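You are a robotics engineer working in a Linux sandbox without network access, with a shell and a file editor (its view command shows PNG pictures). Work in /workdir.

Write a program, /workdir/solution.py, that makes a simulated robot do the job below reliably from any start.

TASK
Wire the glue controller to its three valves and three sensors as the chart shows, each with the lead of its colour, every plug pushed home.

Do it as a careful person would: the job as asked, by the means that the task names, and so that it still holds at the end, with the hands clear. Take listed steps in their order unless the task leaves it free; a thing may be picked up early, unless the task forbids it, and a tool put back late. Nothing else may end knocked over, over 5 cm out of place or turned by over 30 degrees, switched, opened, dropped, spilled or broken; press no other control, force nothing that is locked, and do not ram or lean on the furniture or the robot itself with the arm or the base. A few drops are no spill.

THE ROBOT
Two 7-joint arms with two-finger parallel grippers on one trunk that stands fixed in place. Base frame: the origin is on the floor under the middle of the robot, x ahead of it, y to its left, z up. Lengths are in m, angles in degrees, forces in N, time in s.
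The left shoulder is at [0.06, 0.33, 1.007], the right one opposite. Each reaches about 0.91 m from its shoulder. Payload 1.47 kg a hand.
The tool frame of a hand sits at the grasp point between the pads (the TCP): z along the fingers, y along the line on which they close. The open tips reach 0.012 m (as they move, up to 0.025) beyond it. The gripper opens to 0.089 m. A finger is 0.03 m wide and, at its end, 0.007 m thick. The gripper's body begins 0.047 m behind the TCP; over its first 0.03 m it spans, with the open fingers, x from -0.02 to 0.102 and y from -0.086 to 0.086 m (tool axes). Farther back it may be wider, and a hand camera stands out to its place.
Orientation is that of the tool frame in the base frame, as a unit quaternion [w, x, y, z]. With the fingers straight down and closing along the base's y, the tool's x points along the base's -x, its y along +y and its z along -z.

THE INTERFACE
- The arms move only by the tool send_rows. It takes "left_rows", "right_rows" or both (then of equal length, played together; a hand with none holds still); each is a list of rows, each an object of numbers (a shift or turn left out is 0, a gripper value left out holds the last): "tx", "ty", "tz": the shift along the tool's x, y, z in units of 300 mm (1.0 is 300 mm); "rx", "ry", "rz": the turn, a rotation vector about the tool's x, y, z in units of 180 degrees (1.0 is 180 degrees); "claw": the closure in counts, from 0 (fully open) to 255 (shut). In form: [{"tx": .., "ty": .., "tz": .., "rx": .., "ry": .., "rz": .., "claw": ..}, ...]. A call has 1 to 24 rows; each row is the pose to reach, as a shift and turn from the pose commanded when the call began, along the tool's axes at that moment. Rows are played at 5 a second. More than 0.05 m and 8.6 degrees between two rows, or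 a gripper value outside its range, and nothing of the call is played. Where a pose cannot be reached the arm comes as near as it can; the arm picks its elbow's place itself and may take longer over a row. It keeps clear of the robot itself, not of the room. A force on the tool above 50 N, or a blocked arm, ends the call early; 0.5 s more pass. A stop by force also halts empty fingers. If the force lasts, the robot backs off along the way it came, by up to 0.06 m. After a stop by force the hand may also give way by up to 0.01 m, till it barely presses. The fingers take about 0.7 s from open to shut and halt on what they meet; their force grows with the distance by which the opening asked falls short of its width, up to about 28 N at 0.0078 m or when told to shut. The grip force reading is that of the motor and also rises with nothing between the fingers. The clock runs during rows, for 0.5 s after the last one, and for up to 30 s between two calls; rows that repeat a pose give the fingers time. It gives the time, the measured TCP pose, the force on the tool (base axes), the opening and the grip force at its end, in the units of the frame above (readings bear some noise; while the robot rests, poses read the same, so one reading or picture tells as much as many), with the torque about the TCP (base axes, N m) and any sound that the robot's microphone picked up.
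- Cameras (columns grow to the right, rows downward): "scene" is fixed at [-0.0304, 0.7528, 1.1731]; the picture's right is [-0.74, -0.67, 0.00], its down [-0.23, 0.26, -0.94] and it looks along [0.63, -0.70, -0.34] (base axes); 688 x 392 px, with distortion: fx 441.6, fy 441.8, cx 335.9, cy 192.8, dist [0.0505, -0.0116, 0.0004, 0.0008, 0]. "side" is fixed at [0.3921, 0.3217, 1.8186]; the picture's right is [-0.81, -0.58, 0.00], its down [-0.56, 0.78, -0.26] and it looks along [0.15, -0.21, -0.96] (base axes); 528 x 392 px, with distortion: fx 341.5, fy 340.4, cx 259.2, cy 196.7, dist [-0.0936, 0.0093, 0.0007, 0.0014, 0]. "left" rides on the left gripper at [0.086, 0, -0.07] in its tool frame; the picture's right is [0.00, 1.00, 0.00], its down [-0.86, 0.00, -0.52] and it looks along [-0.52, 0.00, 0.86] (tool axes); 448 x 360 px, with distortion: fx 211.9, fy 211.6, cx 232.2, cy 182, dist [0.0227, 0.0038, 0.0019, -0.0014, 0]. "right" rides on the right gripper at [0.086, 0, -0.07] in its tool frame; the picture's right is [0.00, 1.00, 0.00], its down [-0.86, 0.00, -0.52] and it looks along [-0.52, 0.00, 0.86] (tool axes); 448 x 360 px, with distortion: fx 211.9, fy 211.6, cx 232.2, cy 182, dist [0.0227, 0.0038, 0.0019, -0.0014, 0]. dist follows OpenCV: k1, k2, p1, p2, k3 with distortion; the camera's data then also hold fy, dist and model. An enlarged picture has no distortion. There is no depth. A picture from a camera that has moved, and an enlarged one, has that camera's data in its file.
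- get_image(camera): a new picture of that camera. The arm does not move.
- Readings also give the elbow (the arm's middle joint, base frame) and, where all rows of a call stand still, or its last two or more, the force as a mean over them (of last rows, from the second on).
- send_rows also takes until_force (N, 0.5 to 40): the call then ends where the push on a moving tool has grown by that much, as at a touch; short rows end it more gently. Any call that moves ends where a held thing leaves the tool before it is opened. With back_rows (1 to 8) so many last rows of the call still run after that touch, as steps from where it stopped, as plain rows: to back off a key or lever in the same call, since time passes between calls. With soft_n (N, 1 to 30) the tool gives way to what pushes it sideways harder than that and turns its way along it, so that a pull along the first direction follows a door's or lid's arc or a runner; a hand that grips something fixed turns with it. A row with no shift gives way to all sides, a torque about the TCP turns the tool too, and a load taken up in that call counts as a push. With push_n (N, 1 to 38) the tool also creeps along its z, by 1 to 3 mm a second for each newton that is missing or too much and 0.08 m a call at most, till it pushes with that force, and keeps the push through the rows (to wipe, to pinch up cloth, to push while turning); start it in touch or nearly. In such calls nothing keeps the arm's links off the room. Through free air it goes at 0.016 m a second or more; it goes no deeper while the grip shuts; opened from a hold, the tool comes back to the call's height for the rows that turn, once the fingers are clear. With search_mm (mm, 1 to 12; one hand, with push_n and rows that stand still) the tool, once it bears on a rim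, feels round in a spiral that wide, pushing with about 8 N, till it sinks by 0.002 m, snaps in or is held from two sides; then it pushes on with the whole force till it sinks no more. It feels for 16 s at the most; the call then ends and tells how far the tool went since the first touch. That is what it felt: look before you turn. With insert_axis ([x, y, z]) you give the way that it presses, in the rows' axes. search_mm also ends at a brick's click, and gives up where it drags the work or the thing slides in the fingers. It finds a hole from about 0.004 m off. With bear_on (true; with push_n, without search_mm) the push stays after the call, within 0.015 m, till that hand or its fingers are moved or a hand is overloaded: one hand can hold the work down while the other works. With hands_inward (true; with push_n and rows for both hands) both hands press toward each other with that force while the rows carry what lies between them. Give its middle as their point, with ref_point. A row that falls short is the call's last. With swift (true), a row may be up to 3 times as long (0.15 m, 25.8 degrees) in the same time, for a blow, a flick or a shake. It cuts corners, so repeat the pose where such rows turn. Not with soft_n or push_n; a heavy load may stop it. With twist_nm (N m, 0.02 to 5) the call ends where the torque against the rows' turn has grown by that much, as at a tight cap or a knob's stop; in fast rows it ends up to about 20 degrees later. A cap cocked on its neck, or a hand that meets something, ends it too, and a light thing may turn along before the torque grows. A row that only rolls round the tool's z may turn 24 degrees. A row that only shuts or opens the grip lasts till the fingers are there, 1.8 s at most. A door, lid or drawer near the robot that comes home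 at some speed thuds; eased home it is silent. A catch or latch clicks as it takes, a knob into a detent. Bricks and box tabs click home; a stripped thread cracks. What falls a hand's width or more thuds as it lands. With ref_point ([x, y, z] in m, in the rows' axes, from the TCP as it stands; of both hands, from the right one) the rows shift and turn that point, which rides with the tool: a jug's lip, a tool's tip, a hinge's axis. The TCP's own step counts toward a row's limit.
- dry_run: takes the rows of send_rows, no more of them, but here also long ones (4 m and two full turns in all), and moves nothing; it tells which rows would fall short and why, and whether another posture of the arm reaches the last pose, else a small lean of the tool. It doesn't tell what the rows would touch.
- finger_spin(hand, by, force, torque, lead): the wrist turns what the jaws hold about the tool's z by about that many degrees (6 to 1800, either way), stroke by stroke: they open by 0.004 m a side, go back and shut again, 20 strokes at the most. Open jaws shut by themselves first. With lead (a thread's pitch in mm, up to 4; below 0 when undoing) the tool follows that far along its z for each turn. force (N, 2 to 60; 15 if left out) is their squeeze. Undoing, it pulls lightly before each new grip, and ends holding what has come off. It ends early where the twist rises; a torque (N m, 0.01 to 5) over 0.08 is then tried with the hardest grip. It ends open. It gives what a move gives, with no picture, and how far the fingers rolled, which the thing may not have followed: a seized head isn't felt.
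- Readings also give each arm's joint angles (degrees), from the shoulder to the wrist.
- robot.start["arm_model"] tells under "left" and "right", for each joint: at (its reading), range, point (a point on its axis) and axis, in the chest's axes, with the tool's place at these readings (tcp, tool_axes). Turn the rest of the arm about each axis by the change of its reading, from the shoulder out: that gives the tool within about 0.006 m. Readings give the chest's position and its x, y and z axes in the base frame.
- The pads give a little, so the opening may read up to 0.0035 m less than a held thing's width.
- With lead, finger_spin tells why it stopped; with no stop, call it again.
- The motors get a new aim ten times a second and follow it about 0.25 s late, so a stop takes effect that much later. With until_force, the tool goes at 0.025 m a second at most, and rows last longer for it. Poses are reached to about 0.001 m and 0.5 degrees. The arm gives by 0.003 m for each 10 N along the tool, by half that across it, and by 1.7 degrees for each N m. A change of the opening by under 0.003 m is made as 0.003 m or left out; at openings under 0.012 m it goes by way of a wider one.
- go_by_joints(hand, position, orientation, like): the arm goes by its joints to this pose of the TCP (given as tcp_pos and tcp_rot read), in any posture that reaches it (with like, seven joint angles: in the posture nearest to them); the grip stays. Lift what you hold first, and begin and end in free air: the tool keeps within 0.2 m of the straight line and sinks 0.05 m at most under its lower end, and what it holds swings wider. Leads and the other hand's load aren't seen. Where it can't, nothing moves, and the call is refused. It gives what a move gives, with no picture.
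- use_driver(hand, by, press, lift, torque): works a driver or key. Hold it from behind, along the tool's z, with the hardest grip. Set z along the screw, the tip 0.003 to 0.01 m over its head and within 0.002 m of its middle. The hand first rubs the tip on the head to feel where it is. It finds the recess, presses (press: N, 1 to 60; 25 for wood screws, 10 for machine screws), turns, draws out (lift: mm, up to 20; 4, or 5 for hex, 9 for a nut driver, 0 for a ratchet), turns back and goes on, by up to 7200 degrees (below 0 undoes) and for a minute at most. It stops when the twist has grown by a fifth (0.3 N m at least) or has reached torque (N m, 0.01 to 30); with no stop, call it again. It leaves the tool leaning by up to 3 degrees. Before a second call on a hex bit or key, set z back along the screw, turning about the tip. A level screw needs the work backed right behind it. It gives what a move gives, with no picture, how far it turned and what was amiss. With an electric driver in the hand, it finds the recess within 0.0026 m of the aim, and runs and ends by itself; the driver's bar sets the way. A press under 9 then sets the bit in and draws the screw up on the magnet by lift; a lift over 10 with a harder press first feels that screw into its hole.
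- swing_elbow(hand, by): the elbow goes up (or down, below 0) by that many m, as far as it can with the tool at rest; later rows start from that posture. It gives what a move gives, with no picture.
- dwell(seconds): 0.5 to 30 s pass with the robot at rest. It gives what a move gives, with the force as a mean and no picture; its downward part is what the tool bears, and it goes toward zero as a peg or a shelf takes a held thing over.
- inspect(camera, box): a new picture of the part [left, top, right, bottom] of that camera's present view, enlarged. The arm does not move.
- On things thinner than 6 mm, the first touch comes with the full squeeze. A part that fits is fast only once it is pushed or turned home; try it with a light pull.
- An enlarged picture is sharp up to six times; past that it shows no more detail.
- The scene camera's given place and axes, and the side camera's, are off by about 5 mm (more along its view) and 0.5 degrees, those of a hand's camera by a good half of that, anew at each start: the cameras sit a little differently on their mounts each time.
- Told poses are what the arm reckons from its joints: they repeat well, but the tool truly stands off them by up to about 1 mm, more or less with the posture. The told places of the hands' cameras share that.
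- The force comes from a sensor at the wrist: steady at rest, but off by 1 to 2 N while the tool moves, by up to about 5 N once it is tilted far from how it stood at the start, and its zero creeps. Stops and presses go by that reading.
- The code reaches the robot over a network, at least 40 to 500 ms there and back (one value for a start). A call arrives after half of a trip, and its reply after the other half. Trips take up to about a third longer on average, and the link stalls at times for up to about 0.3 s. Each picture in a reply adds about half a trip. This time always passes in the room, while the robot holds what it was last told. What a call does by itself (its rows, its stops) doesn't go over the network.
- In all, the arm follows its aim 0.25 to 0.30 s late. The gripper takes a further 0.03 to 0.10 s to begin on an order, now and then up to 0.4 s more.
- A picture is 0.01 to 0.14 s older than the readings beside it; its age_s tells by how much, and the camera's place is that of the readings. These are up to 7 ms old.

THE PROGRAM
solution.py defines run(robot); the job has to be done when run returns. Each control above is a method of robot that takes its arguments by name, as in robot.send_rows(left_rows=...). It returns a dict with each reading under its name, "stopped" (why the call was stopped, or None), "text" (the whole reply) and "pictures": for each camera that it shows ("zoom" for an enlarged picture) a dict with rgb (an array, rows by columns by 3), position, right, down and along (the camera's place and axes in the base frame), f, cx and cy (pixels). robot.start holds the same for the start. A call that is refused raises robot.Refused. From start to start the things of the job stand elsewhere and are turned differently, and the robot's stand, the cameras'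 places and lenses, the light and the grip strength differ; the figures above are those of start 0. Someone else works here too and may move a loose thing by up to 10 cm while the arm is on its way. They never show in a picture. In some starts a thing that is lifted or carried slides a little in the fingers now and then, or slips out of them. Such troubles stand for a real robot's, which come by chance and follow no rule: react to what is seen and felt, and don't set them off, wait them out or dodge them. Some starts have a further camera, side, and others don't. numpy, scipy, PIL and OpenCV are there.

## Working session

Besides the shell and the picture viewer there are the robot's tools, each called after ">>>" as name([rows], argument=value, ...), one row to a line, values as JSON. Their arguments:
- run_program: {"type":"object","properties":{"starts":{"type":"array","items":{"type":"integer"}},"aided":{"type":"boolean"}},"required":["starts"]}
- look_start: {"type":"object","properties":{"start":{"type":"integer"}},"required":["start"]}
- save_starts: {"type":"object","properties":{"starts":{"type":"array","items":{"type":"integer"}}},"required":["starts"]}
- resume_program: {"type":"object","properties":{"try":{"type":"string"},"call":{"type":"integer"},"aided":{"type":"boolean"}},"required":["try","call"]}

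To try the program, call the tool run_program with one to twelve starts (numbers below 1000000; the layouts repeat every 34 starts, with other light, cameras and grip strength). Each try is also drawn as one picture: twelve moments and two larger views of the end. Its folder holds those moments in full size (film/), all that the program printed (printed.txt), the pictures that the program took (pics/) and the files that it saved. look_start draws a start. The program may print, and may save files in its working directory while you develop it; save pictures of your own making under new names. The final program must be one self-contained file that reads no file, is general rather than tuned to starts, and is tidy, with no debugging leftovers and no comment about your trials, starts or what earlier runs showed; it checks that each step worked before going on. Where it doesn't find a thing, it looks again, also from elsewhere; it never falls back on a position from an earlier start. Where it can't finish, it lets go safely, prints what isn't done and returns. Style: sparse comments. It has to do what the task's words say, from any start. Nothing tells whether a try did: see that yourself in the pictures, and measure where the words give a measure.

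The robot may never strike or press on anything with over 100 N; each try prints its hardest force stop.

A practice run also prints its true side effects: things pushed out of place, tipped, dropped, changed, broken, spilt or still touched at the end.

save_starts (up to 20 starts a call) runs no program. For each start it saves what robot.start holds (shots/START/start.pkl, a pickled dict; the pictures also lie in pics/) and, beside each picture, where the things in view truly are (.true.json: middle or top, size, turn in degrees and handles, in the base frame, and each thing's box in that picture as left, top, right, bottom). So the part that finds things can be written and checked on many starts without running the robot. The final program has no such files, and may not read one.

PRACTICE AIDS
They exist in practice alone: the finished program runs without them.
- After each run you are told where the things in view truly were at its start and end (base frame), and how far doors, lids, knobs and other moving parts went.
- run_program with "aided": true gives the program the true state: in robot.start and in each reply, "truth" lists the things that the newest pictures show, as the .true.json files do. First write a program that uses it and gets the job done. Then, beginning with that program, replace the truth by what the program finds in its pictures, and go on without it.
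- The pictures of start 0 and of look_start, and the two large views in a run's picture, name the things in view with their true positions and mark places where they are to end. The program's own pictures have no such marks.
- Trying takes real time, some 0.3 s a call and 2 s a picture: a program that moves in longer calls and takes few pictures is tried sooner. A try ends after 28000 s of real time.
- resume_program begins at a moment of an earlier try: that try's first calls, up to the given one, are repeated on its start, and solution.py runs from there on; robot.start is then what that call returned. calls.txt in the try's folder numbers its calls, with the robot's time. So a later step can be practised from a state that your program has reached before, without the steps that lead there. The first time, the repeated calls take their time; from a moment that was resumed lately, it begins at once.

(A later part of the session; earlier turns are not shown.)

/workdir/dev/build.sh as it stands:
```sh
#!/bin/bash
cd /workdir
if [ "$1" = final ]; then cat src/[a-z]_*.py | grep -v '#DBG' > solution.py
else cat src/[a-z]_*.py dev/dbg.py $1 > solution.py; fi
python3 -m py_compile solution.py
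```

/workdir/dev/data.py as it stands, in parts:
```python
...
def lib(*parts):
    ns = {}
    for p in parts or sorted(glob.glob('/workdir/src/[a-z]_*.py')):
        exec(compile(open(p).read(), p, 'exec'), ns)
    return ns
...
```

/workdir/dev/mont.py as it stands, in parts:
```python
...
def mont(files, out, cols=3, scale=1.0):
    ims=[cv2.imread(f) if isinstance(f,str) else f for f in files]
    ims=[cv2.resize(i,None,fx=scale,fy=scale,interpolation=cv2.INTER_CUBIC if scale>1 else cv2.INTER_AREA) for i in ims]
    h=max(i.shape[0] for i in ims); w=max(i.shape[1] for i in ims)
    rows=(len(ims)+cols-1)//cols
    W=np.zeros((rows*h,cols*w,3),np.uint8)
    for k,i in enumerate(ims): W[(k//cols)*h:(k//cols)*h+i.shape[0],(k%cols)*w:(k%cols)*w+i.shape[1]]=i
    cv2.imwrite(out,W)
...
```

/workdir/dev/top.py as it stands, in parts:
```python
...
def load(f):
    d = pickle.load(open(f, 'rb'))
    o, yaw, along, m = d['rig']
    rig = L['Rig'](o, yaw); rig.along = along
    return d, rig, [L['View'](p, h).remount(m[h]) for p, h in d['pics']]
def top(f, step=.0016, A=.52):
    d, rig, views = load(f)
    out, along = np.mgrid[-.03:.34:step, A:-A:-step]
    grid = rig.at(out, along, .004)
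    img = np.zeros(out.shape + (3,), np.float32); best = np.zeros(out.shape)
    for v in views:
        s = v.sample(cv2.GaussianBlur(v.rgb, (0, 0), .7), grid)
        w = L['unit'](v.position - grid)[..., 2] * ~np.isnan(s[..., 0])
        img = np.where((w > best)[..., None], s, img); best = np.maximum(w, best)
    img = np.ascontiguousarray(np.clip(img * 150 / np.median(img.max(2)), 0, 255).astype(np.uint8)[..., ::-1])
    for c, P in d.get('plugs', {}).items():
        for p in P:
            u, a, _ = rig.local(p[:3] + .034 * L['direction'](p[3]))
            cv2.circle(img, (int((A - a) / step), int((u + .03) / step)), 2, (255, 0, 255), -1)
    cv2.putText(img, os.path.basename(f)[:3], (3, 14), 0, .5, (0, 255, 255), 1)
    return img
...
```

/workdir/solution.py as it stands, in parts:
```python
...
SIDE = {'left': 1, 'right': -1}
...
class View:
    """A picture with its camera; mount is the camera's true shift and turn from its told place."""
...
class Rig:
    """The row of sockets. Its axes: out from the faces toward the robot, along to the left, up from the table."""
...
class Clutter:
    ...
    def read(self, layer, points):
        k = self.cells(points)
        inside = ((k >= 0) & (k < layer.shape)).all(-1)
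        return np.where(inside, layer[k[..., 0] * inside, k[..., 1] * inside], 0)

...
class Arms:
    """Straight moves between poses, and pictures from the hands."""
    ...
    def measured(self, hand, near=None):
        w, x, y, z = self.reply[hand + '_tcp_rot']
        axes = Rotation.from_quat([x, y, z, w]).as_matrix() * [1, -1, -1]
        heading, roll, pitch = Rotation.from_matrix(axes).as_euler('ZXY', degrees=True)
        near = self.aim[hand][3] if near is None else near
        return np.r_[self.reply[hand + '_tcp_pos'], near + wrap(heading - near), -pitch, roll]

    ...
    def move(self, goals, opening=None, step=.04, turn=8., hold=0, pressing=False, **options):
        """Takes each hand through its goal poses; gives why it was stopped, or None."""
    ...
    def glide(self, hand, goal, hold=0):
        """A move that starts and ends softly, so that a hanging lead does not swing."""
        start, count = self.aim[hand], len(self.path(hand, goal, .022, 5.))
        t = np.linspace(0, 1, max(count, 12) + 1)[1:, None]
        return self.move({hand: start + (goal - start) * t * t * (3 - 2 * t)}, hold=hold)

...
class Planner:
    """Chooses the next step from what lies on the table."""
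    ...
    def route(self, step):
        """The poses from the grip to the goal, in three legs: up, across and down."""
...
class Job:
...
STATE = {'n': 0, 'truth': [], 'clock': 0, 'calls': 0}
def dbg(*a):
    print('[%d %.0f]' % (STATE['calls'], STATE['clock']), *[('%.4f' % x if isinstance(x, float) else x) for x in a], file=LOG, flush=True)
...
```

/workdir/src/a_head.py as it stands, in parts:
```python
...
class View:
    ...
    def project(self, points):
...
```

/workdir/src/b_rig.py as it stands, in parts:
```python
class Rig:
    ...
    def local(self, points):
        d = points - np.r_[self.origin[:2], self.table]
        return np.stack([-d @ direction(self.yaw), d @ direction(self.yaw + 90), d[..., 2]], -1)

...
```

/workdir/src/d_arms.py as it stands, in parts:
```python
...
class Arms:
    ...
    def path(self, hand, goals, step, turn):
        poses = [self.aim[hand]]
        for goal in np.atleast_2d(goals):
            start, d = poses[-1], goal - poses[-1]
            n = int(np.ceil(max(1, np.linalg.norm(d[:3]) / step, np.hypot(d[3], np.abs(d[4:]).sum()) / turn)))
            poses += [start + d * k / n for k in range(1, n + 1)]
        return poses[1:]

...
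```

```bash
cd /workdir; for s in 0 3 4 5 6 7 8 9; do echo "== $s"; grep 'stopped in\|pop\|thud' runs/018_start$s/log.txt | grep -v 'touch' | cut -c1-250; done; cat runs/018_start5/calls.txt | head -5; ls runs/018_start5 | head -5
```

```text
== 0
[21 26]    mv l [0.492, 0.294, 0.754, 0.012, 30.0, 0.0] err [-0.3, -0.1, 15.2, -0.1, 0.0, 0.1] F [-0.4, 0.2, -0.1] w 0.0195 [-26, 16, 22, 138, -134, 4, 127] stopped in row 8 (left hand): the force on the tool changed by as much as was asked; the c 
[24 32]    mv r [0.572, -0.181, 0.754, 0.012, 30.0, 0.0] err [0.0, -0.9, 14.8, 0.2, 0.3, -0.1] F [1.8, -0.1, -0.2] w 0.0199 [32, 27, -23, 125, -88, -4, 102] stopped in row 9 (right hand): the force on the tool changed by as much as was asked; the  
[265 352]    mv l [0.584, 0.336, 0.771, 102.928, 30.0, 0.0] err [0.5, 0.4, 4.9, -0.1, 0.0, 0.1] F [0.0, 0.5, 0.1] w 0.0155 [4, 35, 6, 103, -36, 60, 136] stopped in row 5 (left hand): the force on the tool changed by as much as was asked; the c 
[555 700]    mv r [0.688, -0.105, 0.791, 130.393, 30.0, 0.0] err [-12.2, 17.7, 30.9, 0.3, 0.2, -1.0] F [-2.4, -0.9, 3.7] w 0.0032 [17, 65, -13, 44, 38, 90, -127] stopped in row 21 (right hand): the force on the tool passed its limit at 50 N (the read
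[557 702]    mv r [0.676, -0.087, 0.771, 130.646, 30.0, 0.0] err [5.5, -0.4, 41.6, -2.7, -0.9, -2.1] F [-7.1, -0.3, 5.2] w 0.0032 [18, 63, -12, 49, 38, 84, -127] stopped in row 2 (right hand): the force on the tool changed by as much as was asked; th
== 3
[21 33]    mv l [0.445, 0.17, 0.758, 0.1, 30.0, 0.0] err [-0.1, -0.4, 11.7, -0.2, -0.1, -0.1] F [-1.6, -0.6, 1.9] w 0.0196 [-45, 22, 64, 148, -109, 27, 116] stopped in row 10 (left hand): the force on the tool changed by as much as was asked; the  
[24 40]    mv r [0.436, -0.335, 0.758, 0.1, 30.0, 0.0] err [-0.7, 0.4, 11.6, -0.1, -0.2, 0.1] F [-0.3, 0.2, 1.3] w 0.0200 [3, 10, -5, 169, -4, -29, 2] stopped in row 10 (right hand): the force on the tool changed by as much as was asked; the 
[366 612]    mv l [0.404, 0.228, 0.771, 60.0, 30.0, 0.0] err [0.3, -0.2, 5.4, -0.1, 0.0, 0.1] F [-0.8, -0.8, -0.3] w 0.0156 [24, 5, 4, 149, -55, 38, 136] stopped in row 5 (left hand): the force on the tool changed by as much as was asked; the c 
== 4
[21 31]    mv l [0.416, 0.366, 0.756, -0.03, 30.0, 0.0] err [0.3, -0.6, 13.5, 0.0, 0.0, 0.0] F [0.4, 0.2, 0.6] w 0.0196 [-14, 9, 2, 172, -11, -30, -1] stopped in row 9 (left hand): the force on the tool changed by as much as was asked; the c 
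[24 38]    mv r [0.416, -0.289, 0.756, -0.03, 30.0, 0.0] err [-0.5, 0.3, 13.4, 0.1, 0.0, -0.1] F [-0.6, 0.5, 0.4] w 0.0196 [-25, 13, 43, 170, 31, -33, -16] stopped in row 9 (right hand): the force on the tool changed by as much as was asked; the  
[319 523]    mv r [0.564, -0.212, 0.774, 107.352, 30.0, -15.0] err [-2.1, -0.6, 10.9, 0.1, 0.1, -0.2] F [-1.9, 0.0, 2.8] w 0.0217 [121, -50, -117, 124, -21, 29, -100] stopped in row 5 (right hand): the force on the tool changed by as much as was aske
[319 523] pick failed [-0.0021 -0.0006  0.0109  0.0753  0.0872 -0.1628] stopped in row 5 (right hand): the force on the tool changed by as much as was asked; the commanded pose now lies on the row's line, as far along as the tool got
[355 587]    mv r [0.461, 0.14, 0.771, -90.0, 30.0, 0.0] err [-0.6, -0.5, 2.1, 0.1, 0.2, -0.2] F [0.5, 0.3, 1.2] w 0.0029 [69, 82, -55, 29, 34, 103, 134] stopped in row 5 (right hand): the force on the tool changed by as much as was asked; the  
[372 614]    mv l [0.477, -0.013, 1.253, -39.387, 30.0, 0.0] err [29.6, 76.1, -233.5, 22.6, 0.1, -0.1] F [-0.1, 0.7, 0.6] w 0.0000 [25, -10, 7, 130, -13, 31, 25] stopped in row 10 (left hand): the held thing left the tool; the commanded pose is now t
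[454 751]    mv r [0.349, -0.176, 0.771, -60.0, 30.0, 0.0] err [-0.9, 1.1, 7.3, 0.1, -0.2, 0.2] F [-0.1, 0.6, -0.4] w 0.0032 [10, 4, 33, 151, -48, 44, 143] stopped in row 5 (right hand): the force on the tool changed by as much as was asked; the  
== 5
[21 32]    mv l [0.476, 0.24, 0.758, 0.034, 30.0, 0.0] err [-0.2, -0.0, 11.2, -0.1, -0.1, -0.1] F [0.1, 0.0, 0.0] w 0.0200 [-110, -26, 118, 156, -39, -25, 57] stopped in row 11 (left hand): the force on the tool changed by as much as was asked; the  
[24 40]    mv r [0.451, -0.23, 0.758, 0.034, 30.0, 0.0] err [1.0, 0.9, 10.8, -0.3, 0.1, -0.1] F [0.2, 1.2, -0.2] w 0.0196 [-106, -21, 123, 162, -16, -24, 39] stopped in row 10 (right hand): the force on the tool changed by as much as was asked; the 
[267 413]    mv l [0.484, 0.287, 0.771, 102.993, 30.0, 0.0] err [0.5, 0.1, 9.5, -0.1, 0.0, 0.1] F [0.7, -0.3, 0.2] w 0.0168 [-21, 28, 41, 122, -48, 66, 154] stopped in row 5 (left hand): the force on the tool changed by as much as was asked; the c 
[313 481]    mv r [0.53, -0.184, 1.253, 17.296, 30.0, 0.0] err [-32.9, -30.4, -271.8, 65.1, -0.1, -9.8] F [0.5, 0.9, 0.2] w 0.0000 [34, -16, -27, 136, 29, 44, -97] stopped in row 8 (right hand): the held thing left the tool; the commanded pose is now
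[444 696]    mv r [0.643, -0.074, 0.791, 119.356, 30.0, 0.0] err [-30.3, 61.8, 95.2, 1.2, 2.6, -1.8] F [1.8, -1.0, 2.4] w 0.0024 [-21, 64, 69, 76, -26, 69, -84] stopped in row 22 (right hand): the force on the tool passed its limit at 68 N (the readi
[445 697]    mv r [0.612, -0.012, 0.791, 120.578, 30.0, 0.0] err [-0.9, 7.3, 94.7, 0.4, 1.7, -2.3] F [0.1, 0.6, 4.2] w 0.0024 [-20, 63, 68, 76, -26, 68, -84] stopped in row 3 (right hand): the force on the tool passed its limit at 70 N (the reading 
[446 698]    mv r [0.612, -0.012, 0.771, 120.578, 30.0, 0.0] err [0.3, 7.7, 114.8, 0.2, 1.7, -2.6] F [1.0, 0.1, 2.3] w 0.0024 [-20, 63, 68, 76, -25, 68, -84] stopped in row 2 (right hand): the force on the tool changed by as much as was asked; the  
[504 774]    mv l [0.493, 0.28, 0.771, 103.764, 30.0, 0.0] err [1.0, 0.4, 2.4, -0.0, 0.1, 0.0] F [0.6, 0.4, 2.7] w 0.0032 [-98, -56, 111, 121, 32, 56, 98] stopped in row 5 (left hand): the force on the tool changed by as much as was asked; the c 
== 6
[21 31]    mv l [0.502, 0.188, 0.755, 0.187, 30.0, 0.0] err [0.5, -0.1, 14.4, 0.0, 0.1, -0.1] F [0.3, 0.7, 1.8] w 0.0196 [15, 17, -3, 136, -111, 6, 123] stopped in row 9 (left hand): the force on the tool changed by as much as was asked; the c 
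[24 38]    mv r [0.548, -0.281, 0.755, 0.187, 30.0, 0.0] err [1.3, 0.3, 14.4, -0.1, 0.2, 0.2] F [-0.6, -0.3, 1.0] w 0.0200 [38, 27, -42, 142, -48, -21, 55] stopped in row 9 (right hand): the force on the tool changed by as much as was asked; the  
[39 61]    mv r [0.627, -0.227, 1.253, 10.269, 34.644, 0.0] err [-38.0, -10.5, -352.6, 61.4, -4.2, -0.2] F [0.2, -0.5, -0.4] w 0.0000 [51, 19, -54, 117, 57, 57, -108] stopped in row 6 (right hand): the held thing left the tool; the commanded pose is 
[115 188]    mv l [0.45, 0.232, 0.771, -56.519, 30.0, 0.0] err  F [0.0, 1.3, 1.9] w 0.0220 [111, -28, -109, 158, 10, -4, -71] stopped in row 5 (left hand): the force on the tool changed by as much as was asked; the c 
[179 290]    mv r [0.457, -0.329, 0.771, 118.486, 30.0, 0.0] err  F [-0.6, 0.2, 0.8] w 0.0216 [96, -69, -102, 125, -46, 67, -95] stopped in row 5 (right hand): the force on the tool changed by as much as was asked; the  
[310 513]    mv r [0.521, 0.024, 0.907, -74.812, 35.005, 0.0] err  F [-0.3, 0.5, 0.9] w 0.0000 [90, 80, -93, 70, 46, 97, 90] stopped in row 24 (right hand): the held thing left the tool; the commanded pose is now th 
[420 703]    mv r [0.512, -0.009, 0.771, -90.0, 30.0, 0.0] err [0.3, 0.4, 4.9, 0.0, -0.2, 0.0] F [0.0, 0.5, 1.3] w 0.0156 [89, 87, -85, 79, 57, 91, 102] stopped in row 5 (right hand): the force on the tool changed by as much as was asked; the  
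== 7
[21 36]    mv l [0.566, 0.171, 0.757, 0.024, 30.0, 0.0] err [-0.1, -0.4, 12.4, 0.2, 0.0, 0.1] F [0.2, 0.5, 0.6] w 0.0195 [44, 28, -34, 128, -73, -7, 92] stopped in row 10 (left hand): the force on the tool changed by as much as was asked; the  
[24 43]    mv r [0.541, -0.329, 0.757, 0.024, 30.0, 0.0] err [0.7, -0.8, 12.9, -0.0, -0.1, 0.0] F [-0.3, -0.7, 0.4] w 0.0195 [-17, 22, 24, 147, 32, -20, -30] stopped in row 9 (right hand): the force on the tool changed by as much as was asked; the  
[260 458]    mv r [0.516, -0.407, 0.771, -113.402, 30.0, 0.0] err [0.2, -0.3, 9.1, 0.0, 0.0, 0.1] F [1.8, 0.9, 0.5] w 0.0156 [-32, 31, 37, 116, -50, 66, 149] stopped in row 5 (right hand): the force on the tool changed by as much as was asked; the  
[398 719]    mv l [0.606, -0.053, 0.978, -124.195, 30.0, 0.0] err  F [-0.6, -0.2, -0.1] w 0.0035 [31, 48, -15, 49, 40, 92, -106]  pop
[399 722]    mv l [0.697, 0.08, 0.791, -124.195, 30.0, 0.0] err [-32.7, -46.4, 64.7, -2.2, 1.0, 1.1] F [-5.4, -0.5, 3.4] w 0.0035 [21, 60, -12, 48, 39, 87, -120] stopped in row 9 (left hand): the force on the tool passed its limit at 65 N (the readin
[400 724]    mv l [0.664, 0.034, 0.791, -126.393, 30.0, 0.0] err [-2.2, -3.1, 56.5, -0.3, -0.5, 3.3] F [-4.9, 1.0, 2.4] w 0.0035 [23, 56, -12, 55, 39, 81, -123] stopped in row 3 (left hand): the force on the tool passed its limit at 58 N (the reading
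[401 725]    mv l [0.664, 0.034, 0.771, -126.393, 30.0, 0.0] err [-2.8, -2.5, 76.7, -0.3, -0.4, 3.1] F [-0.5, -0.7, 0.8] w 0.0035 [23, 56, -12, 56, 39, 81, -123] stopped in row 2 (left hand): the force on the tool changed by as much as was asked; the
[574 1045]    mv l [0.583, 0.268, 0.771, 101.103, 30.0, 0.0] err  F [-0.4, -0.6, 1.8] w 0.0152 [0, 39, 20, 99, -42, 67, 143] stopped in row 5 (left hand): the force on the tool changed by as much as was asked; the c 
== 8
[21 30]    mv l [0.557, 0.321, 0.756, -0.04, 30.0, 0.0] err [-0.2, 0.5, 14.0, 0.3, -0.1, 0.1] F [0.8, 0.4, -0.6] w 0.0197 [0, 21, 4, 146, 10, -17, -8] stopped in row 9 (left hand): the force on the tool changed by as much as was asked; the c 
[24 36]    mv r [0.526, -0.174, 0.756, -0.04, 30.0, 0.0] err [-0.6, -0.0, 13.3, -0.1, 0.1, 0.0] F [0.3, -0.4, 0.5] w 0.0197 [2, 20, 12, 133, -102, 10, 112] stopped in row 10 (right hand): the force on the tool changed by as much as was asked; the 
[183 280]    mv l [0.627, 0.271, 1.253, -5.983, 33.618, 0.0] err [-39.7, 29.7, -352.8, -87.7, -3.4, -0.1] F [1.0, 0.6, -1.1] w 0.0000 [115, -41, -111, 107, -9, 59, -90] stopped in row 6 (left hand): the held thing left the tool; the commanded pose is
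[412 642]    mv l [0.511, 0.281, 0.771, -90.0, 30.0, 0.0] err [0.3, 0.6, 10.0, 0.2, -0.0, 0.1] F [1.6, -0.2, -1.1] w 0.0024 [-42, 24, 38, 130, 26, 37, -118] stopped in row 5 (left hand): the force on the tool changed by as much as was asked; the c 
[442 703]    mv r [0.521, -0.256, 0.771, -90.0, 30.0, 0.0] err [0.3, 1.0, 11.0, 0.0, -0.0, 0.2] F [0.0, 0.0, -0.7] w 0.0153 [-104, -43, 121, 121, 12, 46, 103] stopped in row 4 (right hand): the force on the tool changed by as much as was asked; the  
[549 864]    mv l [0.616, -0.126, 0.771, -94.865, 30.0, 0.0] err [-0.8, -4.7, 19.7, -0.4, 0.8, 0.5] F [-0.2, -0.8, 2.6] w 0.0031 [52, 58, -31, 71, 67, 57, -97] stopped in row 4 (left hand): the force on the tool changed by as much as was asked; the c
== 9
[21 33]    mv l [0.502, 0.27, 0.754, -0.013, 30.0, 0.0] err [0.5, 0.5, 15.1, -0.1, -0.3, 0.0] F [0.3, -2.6, -0.1] w 0.0205 [-43, 20, 42, 140, -118, 12, 109] stopped in row 8 (left hand): the force on the tool changed by as much as was asked; the c 
[24 40]    mv r [0.532, -0.23, 0.754, -0.013, 30.0, 0.0] err [1.1, -1.2, 14.8, -0.2, 0.2, -0.2] F [0.1, -0.5, 0.5] w 0.0196 [-14, 21, 20, 133, -111, 9, 111] stopped in row 9 (right hand): the force on the tool changed by as much as was asked; the  
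[163 277]    mv l [0.439, 0.252, 0.77, -129.278, 30.0, 0.0] err [0.1, -0.4, 1.6, -0.2, 0.1, -0.3] F [0.7, 0.8, -0.4] w 0.0288 [123, -35, -122, 130, -8, 51, -123] stopped in row 5 (left hand): the force on the tool changed by as much as was asked; the
[382 633]    mv r [0.572, -0.029, 0.791, 135.916, 30.0, 0.0] err [-0.4, -0.2, 14.9, -0.9, -3.9, -3.6] F [-4.5, -1.1, 3.1] w 0.0037 [10, 41, 15, 89, 18, 59, -124] stopped in row 1 (right hand): the force on the tool passed its limit at 67 N (the readi
[383 634]    mv r [0.572, -0.029, 0.771, 135.916, 30.0, 0.0] err [-0.4, 0.0, 35.4, -0.6, -3.5, -3.7] F [-4.2, -0.5, 5.1] w 0.0037 [10, 41, 15, 89, 18, 60, -124] stopped in row 2 (right hand): the force on the tool changed by as much as was asked; the
[442 722]    mv r [0.543, -0.171, 0.774, 115.996, 30.0, -26.0] err [-2.0, -0.6, 2.3, -0.4, 0.8, 1.4] F [0.7, -0.4, 1.5] w 0.0216 [124, -50, -118, 131, -12, 18, -118] stopped in row 5 (right hand): the force on the tool changed by as much as was asked
[442 722] pick failed [-0.002  -0.0006  0.0023 -0.4019  0.7948  1.3937] stopped in row 5 (right hand): the force on the tool changed by as much as was asked; the commanded pose now lies on the row's line, as far along as the tool got
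[464 765]    mv r [0.471, 0.003, 0.771, -90.0, 30.0, 0.0] err [-0.6, -0.6, 13.8, 0.3, 0.3, 0.2] F [0.5, -0.1, 2.1] w 0.0152 [96, 81, -80, 86, 50, 88, 105] stopped in row 3 (right hand): the force on the tool changed by as much as was asked; the  
1 5.6 s send_rows
2 5.8 s inspect
3 6.1 s inspect
4 6.4 s inspect
5 6.7 s inspect
019_map.pkl
030_map.pkl
035_hover.pkl
046_sight.pkl
063_map.pkl
```

```bash
cd /workdir; cat > dev/depth.py <<'EOF'
"""depth.py run_dir... : how far the seated plugs stand out, over time"""
import sys, glob, os, pickle
import numpy as np
sys.path.insert(0, '/workdir/dev')
from data import lib
L = lib()
for run in sys.argv[1:]:
    last = {}; out = []
    for f in sorted(glob.glob(run + '/*_map.pkl'), key=lambda f: int(os.path.basename(f).split('_')[0])):
        d = pickle.load(open(f, 'rb')); o, yaw, along, m = d['rig']
        rig = L['Rig'](o, yaw); rig.along = along
        face = np.round((o[0] - .0315) / .05) * .05 + .0315
        for t in d['truth']:
            if 'plug' in t['name']:
                c = np.array(t['centre']); u, a, z = rig.local(c)
                s = min(along, key=lambda n: abs(along[n] - a))
                if abs(z - .052) < .01 and u < .04 and abs(along[s] - a) < .006:
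                    v = round((face - c[0]) * 1e3 - 16.7, 1)
                    if abs(v - last.get(s, 0)) > .9: out.append('%s %s %.1f' % (os.path.basename(f)[:3], s, v)); last[s] = v
    print(run, out)
EOF
python3 dev/depth.py runs/018_start*
```

```text
runs/018_start0 []
runs/018_start3 []
runs/018_start4 ['377 port 2 2.8']
runs/018_start5 ['318 encoder 4.8']
runs/018_start6 []
runs/018_start7 ['582 valve B 2.8', '582 port 2 2.8']
runs/018_start8 ['420 valve B 1.8', '556 photo eye 2.8']
runs/018_start9 []
```

```bash
cd /workdir; ls runs/018_start0/*map.pkl | sed 's/.*\///; s/_map.pkl//' | tr '\n' ' '; python3 dev/top.py runs/018_start0 /tmp/a.png 303 326 336 346 381 411 452 484 519 545 564 585
```

```text
019 030 063 093 125 155 190 221 253 272 303 326 336 346 381 411 421 431 452 484 501 519 527 535 545 564 572 585 617 648 
```

View /tmp/a.png

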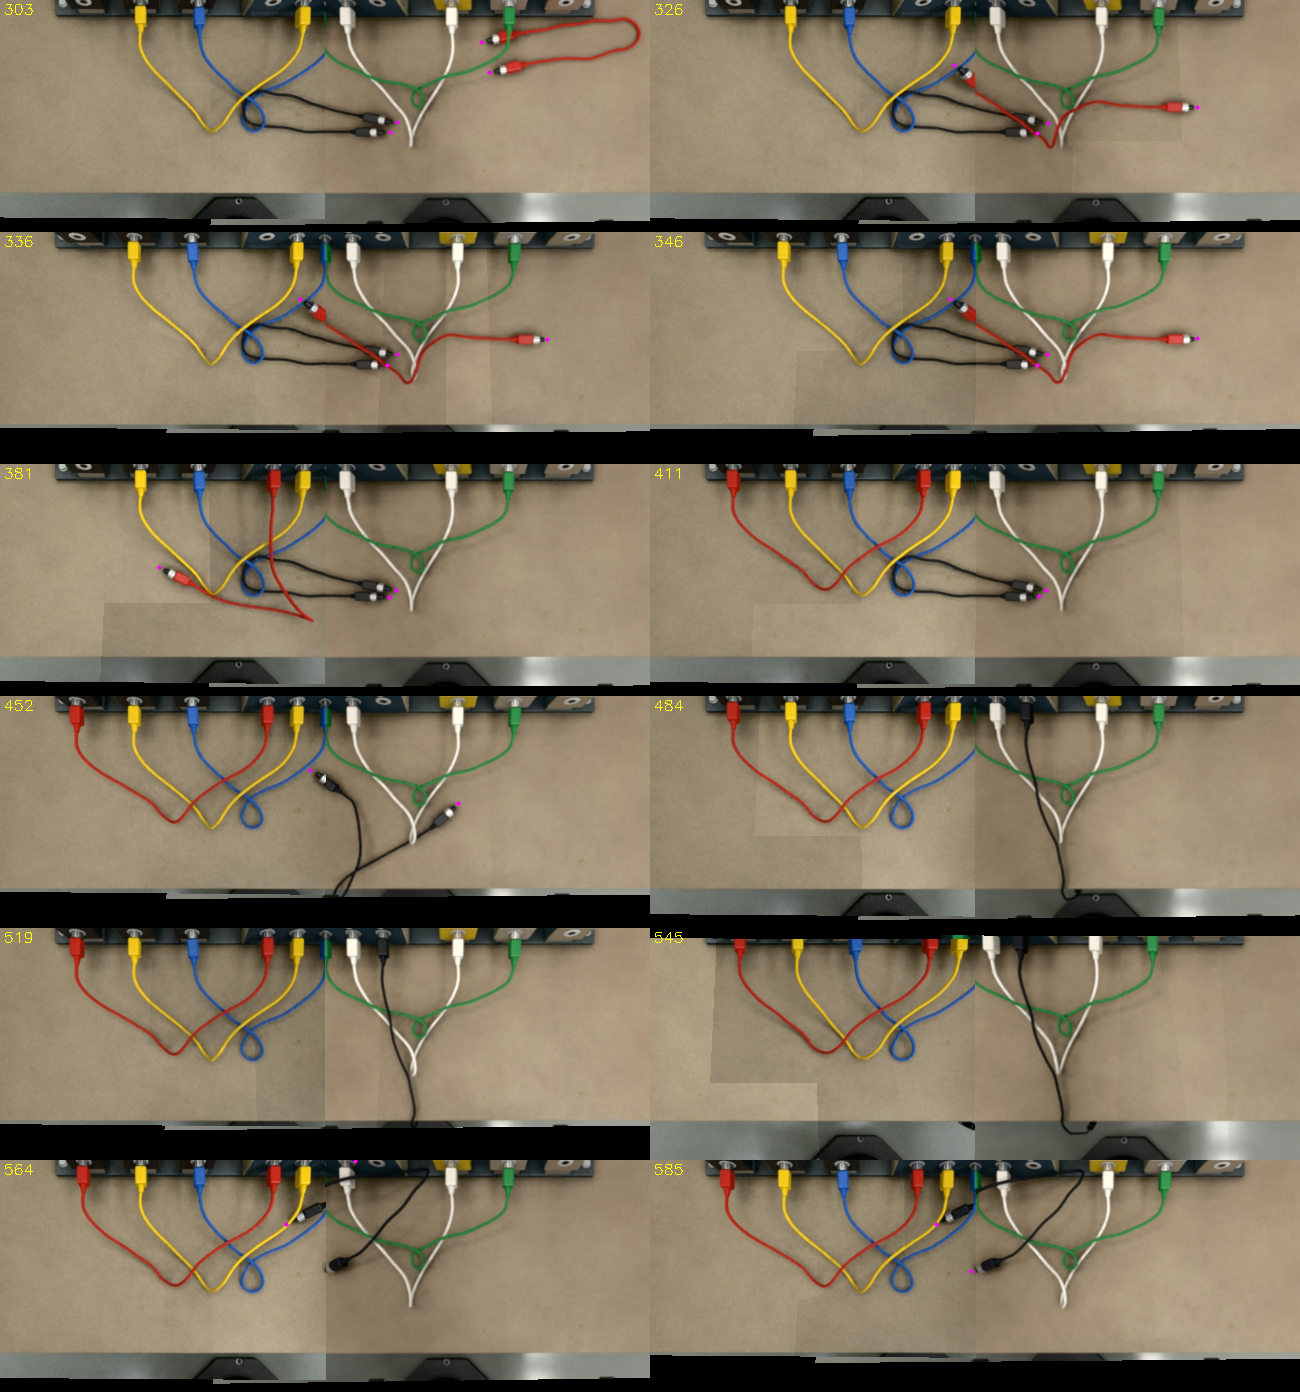

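```bash
cd /workdir; cat > dev/resume.py <<'EOF'
"""resume.py map.pkl [extra.py] : builds solution.py so that it goes on from that survey"""
import sys, pickle, subprocess
import numpy as np
d = pickle.load(open(sys.argv[1], 'rb')); o, yaw, along, m = d['rig']
code = f'''
def _find_rig(self):
    self.rig = Rig({o.tolist()}, {float(yaw)}); self.rig.along = { {k: float(v) for k, v in along.items()} }
    self.arms.mounts = {{h: np.array(v) for h, v in { {k: v.tolist() for k, v in m.items()} }.items()}}
    self.plan = Planner(self.arms, self.rig); self.plan.filled = set({sorted(d['filled'])})
    return True
Job.find_rig = _find_rig
Job.feel_table = lambda self: None
_arms_init = Arms.__init__
def _ainit(self, robot):
    pics = {{}}
    for h in SIDE:
        r = robot.get_image(camera=h); pics[h] = r['pictures'][h]
    robot.start = dict(robot.send_rows(left_rows=[{{'tx': 0}}]), pictures=pics)
    robot.start.setdefault('chest position', [0, 0, 1.0069])
    _arms_init(self, robot)
    for h in SIDE: self.aim[h] = self.measured(h, 0)
    self.cameras = {{h: (View(pics[h], h), self.aim[h]) for h in SIDE}}
Arms.__init__ = _ainit
'''
if len(sys.argv) > 2: code += open(sys.argv[2]).read()
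open('/tmp/resume_extra.py', 'w').write(code)
subprocess.run(['/workdir/dev/build.sh', '/tmp/resume_extra.py'])
EOF
cat > /tmp/x.py <<'EOF'
LIMIT = 1
def carry(self, step):
    arms, hand = self.arms, step.hand
    up, across, down = self.plan.route(step)
    def pic(tag):
        r = arms.robot.get_image(camera='scene'); cv2.imwrite('s_%03d.png' % STATE['calls'], r['pictures']['scene']['rgb'][..., ::-1])
        dbg('pic', tag, self.rig.local(arms.measured(hand)[:3]).round(3), [self.rig.local(np.array(t['centre'])).round(3).tolist() for t in r['truth'] if t['name'] == step.colour + ' plug'])
    arms.move({hand: up}, step=.03); pic('up'); pic('up'); pic('up')
    arms.glide(hand, across, hold=4); pic('across'); pic('across'); pic('across')
    P = arms.path(hand, down, .025, 8)
    for k in range(0, len(P), 3):
        arms.move({hand: P[k:k + 3]}); pic('down')
    raise SystemError('done')
Job.carry = carry
EOF
python3 dev/resume.py runs/018_start7/110_map.pkl /tmp/x.py; grep -A22 '^\[112' runs/018_start7/log.txt | cut -c1-200
```

```text
[112 185] STEP yellow left cost 2.8 (179 219 -112) sh0 li0 ro0 op29 beyond 0.00 -> port 2 landing (170 290 98)
[113 194]    mv l [0.468, 0.215, 0.845, -111.649, 30.0, 0.0] err  F [0.0, -0.4, -0.3] w 0.0289 [60, 18, -60, 127, 48, 67, -141]  
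[113 194]    mv r [0.3, -0.53, 1.07, 0.0, 20.0, 0.0] err [-1.8, 1.7, -1.0, 0.1, 0.4, -0.1] F [0.1, -0.3, 0.1] w 0.0293 [14, -67, -38, 141, -32, 78, -9]  
[115 197]    mv l [0.521, 0.192, 0.845, -110.606, 30.0, 0.0] err  F [-0.5, -0.1, -0.4] w 0.0289 [52, 28, -53, 115, 54, 72, -140]  
[115 197]    mv r [0.3, -0.53, 1.07, 0.0, 20.0, 0.0] err [-1.7, 1.6, -1.1, 0.1, 0.4, -0.1] F [-0.3, -0.6, 0.0] w 0.0293 [14, -66, -38, 141, -32, 78, -9]  
[116 197] hover 0.83 [0.1795 0.2185 0.0089] [-111.6    2.3] true-est [0.6, -1.5, -1.2] tilt 0
[116 197] grip 0.0 sh0 li0 ro0 op29 (180 218 -112)
[117 199]    mv l [0.506, 0.151, 0.793, -111.588, 30.0, 0.0] err  F [-0.5, 0.2, -0.1] w 0.0289 [54, 32, -48, 118, 60, 66, -142]  
[118 201]    mv l [0.506, 0.151, 0.771, -111.588, 30.0, 0.0] err  F [-0.3, -0.2, -0.2] w 0.0289 [52, 35, -46, 117, 63, 65, -144]  
[119 203]    mv l [0.506, 0.151, 0.771, -111.588, 30.0, 0.0] err  F [-0.4, -0.3, -0.3] w 0.0152 [52, 35, -46, 118, 63, 65, -144]  
[119 203] closed 0.0152 short 0.0002 False
[120 207]    mv l [0.501, 0.138, 1.253, -23.526, 30.0, 0.0] err  F [-0.1, 0.3, -0.8] w 0.0152 [45, -18, -17, 98, -8, 69, 5]  
[121 211]    mv l [0.556, 0.228, 1.261, -11.648, 30.0, 0.0] err  F [0.1, 0.3, -0.5] w 0.0152 [40, -13, -23, 92, -8, 70, 5]  
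[122 217]    mv l [0.576, -0.016, 0.831, 0.017, 30.0, 0.0] err  F [-0.2, 0.2, -0.1] w 0.0152 [51, 28, -16, 113, -33, 19, 68]  
[123 218]    mv l [0.586, -0.016, 0.816, 0.017, 30.0, 0.0] err  F [-0.5, 0.3, -0.1] w 0.0152 [50, 31, -16, 111, -33, 17, 68]  
[124 221]    mv r [0.521, -0.306, 0.89, 0.017, 30.0, 30.0] err  F [-1.7, -1.2, 0.7] w 0.0293 [76, -35, -86, 152, -12, 5, 3]  
[125 223]    mv l [0.586, -0.016, 0.816, 0.017, 30.0, 0.0] err  F [-0.2, 0.6, 0.0] w 0.0152 [50, 31, -16, 111, -33, 17, 68]  
[127 223] sight est-exp [ 0.8 -0.7 -1.2  0.   2.9] tilt 2.8 socket [-0.3 -1.5  0. ] [True, True] [0.67 0.54] true-est [1.4, 0.0, 0.6] tilt 0
[128 226]    mv l [0.637, -0.017, 0.817, 0.017, 27.916, 0.0] err  F [-0.8, 0.8, -0.3] w 0.0152 [41, 37, -10, 100, -26, 22, 57]  
[129 228]    mv l [0.645, -0.017, 0.817, 0.017, 27.916, 0.0] err  F [-4.8, 2.6, 1.2] w 0.0152 [40, 38, -9, 98, -25, 23, 56]  
[129 228]    push 2.4 mm [-4.   1.8  1.5] 1.0000 
[130 229]    mv l [0.647, -0.016, 0.817, 0.017, 27.916, 0.0] err [-2.8, -0.6, -0.1, -0.2, -0.4, 0.1] F [-6.3, 2.2, 0.7] w 0.0152 [40, 38, -9, 98, -25, 23, 55]  
[130 229]    push 3.1 mm [-5.5  1.4  1. ] 1.0000 
```

>>> resume_program(try="runs/018_start7", call=110, aided=true)

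```text
start 7: the program ran to its end; ended at 246 s after 48 calls; force stops 0; side effects: tw yellow lead b is still touched; picture: runs/019_start7/film.png
truly, at the start (base frame, m): red lead middle [0.61, -0.401, 0.743]; red plug middle [0.57, -0.281, 0.748], turned -81.0 degrees; red plug middle [0.619, -0.275, 0.748], turned -77.0 degrees; yellow lead middle [0.523, 0.263, 0.743]; yellow plug middle [0.455, 0.156, 0.748], turned -117.0 degrees; yellow plug middle [0.502, 0.138, 0.748], turned -115.0 degrees; blue lead middle [0.574, -0.109, 0.743]; blue plug middle [0.581, 0.017, 0.748], turned -103.0 degrees; blue plug middle [0.629, 0.005, 0.748], turned -100.0 degrees; white lead middle [0.444, -0.45, 0.743]; white plug middle [0.43, -0.325, 0.748], turned -89.0 degrees; white plug middle [0.48, -0.329, 0.748], turned -94.0 degrees; green lead middle [0.645, 0.287, 0.743]; green plug middle [0.606, 0.167, 0.748], turned -91.0 degrees; green plug middle [0.656, 0.161, 0.748], turned -95.0 degrees; black lead middle [0.421, -0.045, 0.743]
truly, at the end (base frame, m): red lead middle [0.61, -0.401, 0.743]; red plug middle [0.57, -0.281, 0.748], turned -81.0 degrees; red plug middle [0.619, -0.275, 0.748], turned -77.0 degrees; yellow lead middle [0.468, 0.022, 0.754]; yellow plug middle [0.442, 0.164, 0.748], turned 111.0 degrees; yellow plug middle [0.601, -0.016, 0.792], turned 83.0 degrees; blue lead middle [0.551, 0.038, 0.768]; blue plug middle [0.664, 0.13, 0.793], turned -160.0 degrees; blue plug middle [0.664, -0.059, 0.793], turned -170.0 degrees; white lead middle [0.444, -0.45, 0.743]; white plug middle [0.43, -0.325, 0.748], turned -89.0 degrees; white plug middle [0.48, -0.329, 0.748], turned -94.0 degrees; green lead middle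 [0.645, 0.287, 0.743]; green plug middle [0.606, 0.167, 0.748], turned -91.0 degrees; green plug middle [0.656, 0.161, 0.748], turned -95.0 degrees; black lead middle [0.421, -0.045, 0.743]
Traceback (most recent call last):
  File "solution.py", line 1192, in run
    try: _run(Spy(robot))
         ~~~~^^^^^^^^^^^^
  File "solution.py", line 1123, in run
    job.run()
    ~~~~~~~^^
  File "solution.py", line 1115, in run
    done = step and self.do(step)
                    ~~~~~~~^^^^^^
  File "solution.py", line 1093, in do
    if self.carry(step) and step.socket:
       ~~~~~~~~~~^^^^^^
  File "solution.py", line 1226, in carry
    raise SystemError('done')
SystemError: done
```

```bash
cd /workdir; grep 'pic\|STEP' runs/019_start7/log.txt; cat dev/mont.py; python3 - <<'EOF'
import sys, glob, cv2
sys.path.insert(0,'/workdir/dev')
from mont import mont
F=sorted(glob.glob('/workdir/runs/019_start7/s_*.png'))
print(len(F))
I=[cv2.resize(cv2.imread(f)[0:392,130:560],None,fx=1.0,fy=1.0) for f in F[2:3]+F[5:]]
mont(I,'/tmp/a.png',4)
EOF
```

```text
[15 196] STEP yellow left cost 2.8 (179 219 -111) sh0 li0 ro0 op29 beyond 0.00 -> port 2 landing (170 290 98)
[24 218] pic up [0.179 0.217 0.512] [[0.211, 0.254, 0.094], [0.166, 0.211, 0.49]]
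[25 218] pic up [0.179 0.217 0.512] [[0.247, 0.226, 0.096], [0.166, 0.211, 0.49]]
[26 218] pic up [0.179 0.217 0.512] [[0.221, 0.251, 0.095], [0.166, 0.211, 0.49]]
[28 224] pic across [0.124 0.307 0.52 ] [[0.188, 0.32, 0.102], [0.11, 0.303, 0.498]]
[29 224] pic across [0.124 0.307 0.52 ] [[0.209, 0.307, 0.105], [0.11, 0.303, 0.498]]
[30 224] pic across [0.124 0.307 0.52 ] [[0.141, 0.316, 0.102], [0.11, 0.303, 0.498]]
[32 228] pic down [0.125 0.307 0.471] [[0.224, 0.317, 0.058], [0.11, 0.304, 0.448]]
[34 230] pic down [0.119 0.262 0.425] [[0.216, 0.297, 0.027], [0.104, 0.259, 0.402]]
[36 232] pic down [0.117 0.214 0.377] [[0.221, 0.294, 0.027], [0.102, 0.211, 0.354]]
[38 234] pic down [0.116 0.163 0.326] [[0.226, 0.269, 0.013], [0.101, 0.161, 0.303]]
[40 237] pic down [0.115 0.113 0.277] [[0.229, 0.267, 0.012], [0.1, 0.112, 0.253]]
[42 239] pic down [0.114 0.063 0.226] [[0.229, 0.253, 0.008], [0.099, 0.063, 0.202]]
[44 241] pic down [0.115 0.064 0.153] [[0.229, 0.253, 0.008], [0.1, 0.063, 0.13]]
[46 243] pic down [0.105 0.064 0.089] [[0.229, 0.252, 0.008], [0.09, 0.064, 0.066]]
[48 245] pic down [0.094 0.063 0.076] [[0.239, 0.243, 0.008], [0.08, 0.063, 0.052]]
import sys, cv2, numpy as np
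def mont(files, out, cols=3, scale=1.0):
    ims=[cv2.imread(f) if isinstance(f,str) else f for f in files]
    ims=[cv2.resize(i,None,fx=scale,fy=scale,interpolation=cv2.INTER_CUBIC if scale>1 else cv2.INTER_AREA) for i in ims]
    h=max(i.shape[0] for i in ims); w=max(i.shape[1] for i in ims)
    rows=(len(ims)+cols-1)//cols
    W=np.zeros((rows*h,cols*w,3),np.uint8)
    for k,i in enumerate(ims): W[(k//cols)*h:(k//cols)*h+i.shape[0],(k%cols)*w:(k%cols)*w+i.shape[1]]=i
    cv2.imwrite(out,W)
if __name__=='__main__':
    mont(sys.argv[4:],sys.argv[1],int(sys.argv[2]),float(sys.argv[3]))
15
```

View /tmp/a.png

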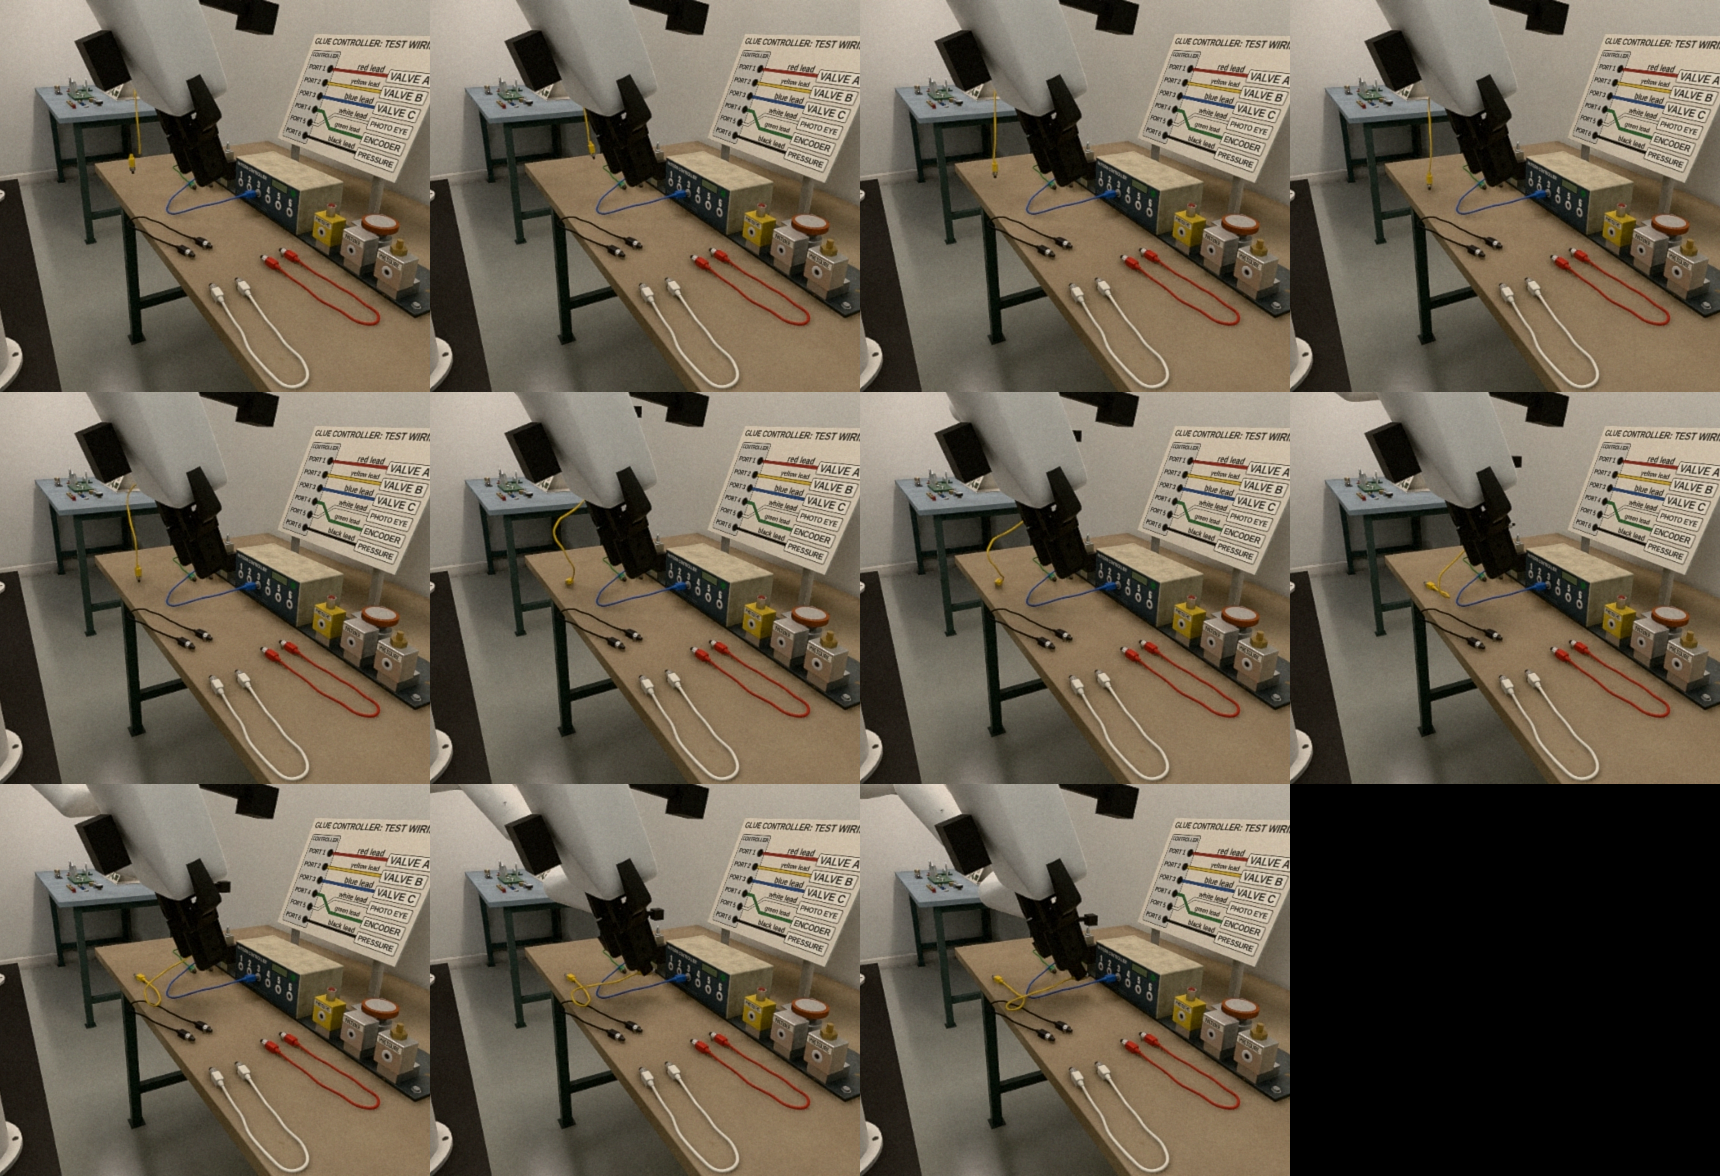

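```bash
cd /workdir; cat > dev/hov.py <<'EOF'
"""hov.py out.png files... : hover pictures with the chosen spot"""
import sys, pickle, cv2, numpy as np
sys.path.insert(0, '/workdir/dev')
from top import load, L
from mont import mont
I = []
for f in sys.argv[2:]:
    d, rig, views = load(f); v = views[0]
    im = np.ascontiguousarray(np.clip(v.rgb * 160 / np.median(v.rgb.max(2)), 0, 255).astype(np.uint8)[..., ::-1])
    if d.get('spot') is not None:
        for s in (-.013, .027): cv2.circle(im, v.project(d['spot'][:3] + s * L['direction'](d['spot'][3])).astype(int).tolist(), 3, (255, 0, 255), -1)
    cv2.putText(im, f.split('start')[1][:-10], (3, 18), 0, .6, (0, 255, 255), 2)
    I.append(cv2.resize(im, (400, 320), interpolation=cv2.INTER_AREA))
mont(I, sys.argv[1], 4)
EOF
python3 dev/hov.py /tmp/a.png runs/017_start0/165_hover.pkl runs/018_start4/368_hover.pkl runs/018_start5/309_hover.pkl runs/018_start8/179_hover.pkl runs/018_start7/563_hover.pkl runs/018_start7/247_hover.pkl runs/018_start8/425_hover.pkl runs/018_start9/477_hover.pkl runs/018_start0/258_hover.pkl runs/018_start0/331_hover.pkl runs/018_start0/341_hover.pkl runs/018_start8/528_hover.pkl; grep -h -A3 '^\[\(563\|247\) .*grip' runs/018_start7/log.txt | cut -c1-150;  sed -n '/^\[566 /,/^\[575 /p' runs/018_start7/log.txt | cut -c1-200
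```

```text
[247 431] grip 0.1 sh0 li0 ro0 op29 (123 -302 -57)
[248 434]    mv r [0.551, -0.371, 0.793, -56.521, 30.0, 0.0] err  F [1.3, -0.2, -0.2] w 0.0289 [-31, 20, 34, 131, -72, 37, 118]  
[249 436]    mv r [0.551, -0.371, 0.771, -56.521, 30.0, 0.0] err  F [1.3, -0.4, -0.4] w 0.0289 [-30, 24, 32, 130, -77, 37, 122]  
[250 437]    mv r [0.551, -0.371, 0.771, -56.521, 30.0, 0.0] err  F [1.0, -0.6, -0.3] w 0.0152 [-30, 24, 32, 130, -77, 37, 122]  
--
[563 1019] grip 0.0 sh0 li0 ro0 op29 (45 248 -21)
[564 1022]    mv l [0.624, 0.174, 0.793, -20.632, 30.0, 0.0] err  F [-0.4, 0.0, 0.1] w 0.0285 [-5, 29, 13, 124, -49, -2, 33]  
[565 1024]    mv l [0.624, 0.174, 0.771, -20.632, 30.0, 0.0] err  F [-0.5, -0.5, 1.7] w 0.0285 [1, 32, 6, 122, -50, -5, 36]  
[566 1026]    mv l [0.624, 0.174, 0.771, -20.632, 30.0, 0.0] err  F [-0.9, 0.1, 0.6] w 0.0152 [1, 32, 6, 122, -50, -5, 36]  
[566 1026]    mv l [0.624, 0.174, 0.771, -20.632, 30.0, 0.0] err  F [-0.9, 0.1, 0.6] w 0.0152 [1, 32, 6, 122, -50, -5, 36]  
[566 1026] closed 0.0152 short 0.0010 False
[567 1028]    mv l [0.573, 0.232, 0.875, -10.308, 30.0, 0.0] err  F [1.3, -1.6, -1.4] w 0.0152 [-30, 7, 37, 140, -27, 4, 22]  
[568 1030]    mv l [0.586, 0.29, 0.816, 0.017, 30.0, 0.0] err [1.5, -5.8, 2.6, -0.4, 0.4, -0.5] F [1.5, -7.8, 0.4] w 0.0152 [-11, 17, 7, 133, -69, -1, 64]  
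[569 1034]    mv r [0.521, 0.0, 0.89, 0.017, 30.0, 30.0] err  F [-0.6, -1.1, 0.7] w 0.0293 [85, 17, -44, 126, 96, 8, -37]  
[570 1035]    mv l [0.586, 0.29, 0.816, 0.017, 30.0, 0.0] err [1.6, -5.3, 2.3, -0.4, 0.4, -0.5] F [1.6, -7.5, 0.6] w 0.0152 [-11, 17, 7, 133, -69, -1, 64]  
[571 1038]    mv l [0.582, 0.276, 0.859, 50.367, 30.191, 0.0] err  F [-0.3, -0.4, 0.3] w 0.0152 [-9, 14, 23, 124, -54, 42, 105]  
[572 1041]    mv l [0.583, 0.268, 0.791, 101.103, 30.0, 0.0] err  F [-0.6, -0.5, 1.0] w 0.0152 [1, 36, 19, 99, -40, 68, 142]  
[573 1042]    mv l [0.583, 0.268, 0.791, 101.103, 30.0, 0.0] err  F [-0.2, -0.4, 0.5] w 0.0152 [1, 36, 19, 99, -40, 68, 142]  
[574 1045]    mv l [0.583, 0.268, 0.771, 101.103, 30.0, 0.0] err  F [-0.4, -0.6, 1.8] w 0.0152 [0, 39, 20, 99, -42, 67, 143] stopped in row 5 (left hand): the force on the tool changed by as much as w
[575 1046]    mv l [0.584, 0.269, 0.772, 101.261, 29.813, 0.026] err  F [-0.1, -0.7, 0.5] w 0.0293 [0, 39, 20, 99, -42, 67, 143]  
```

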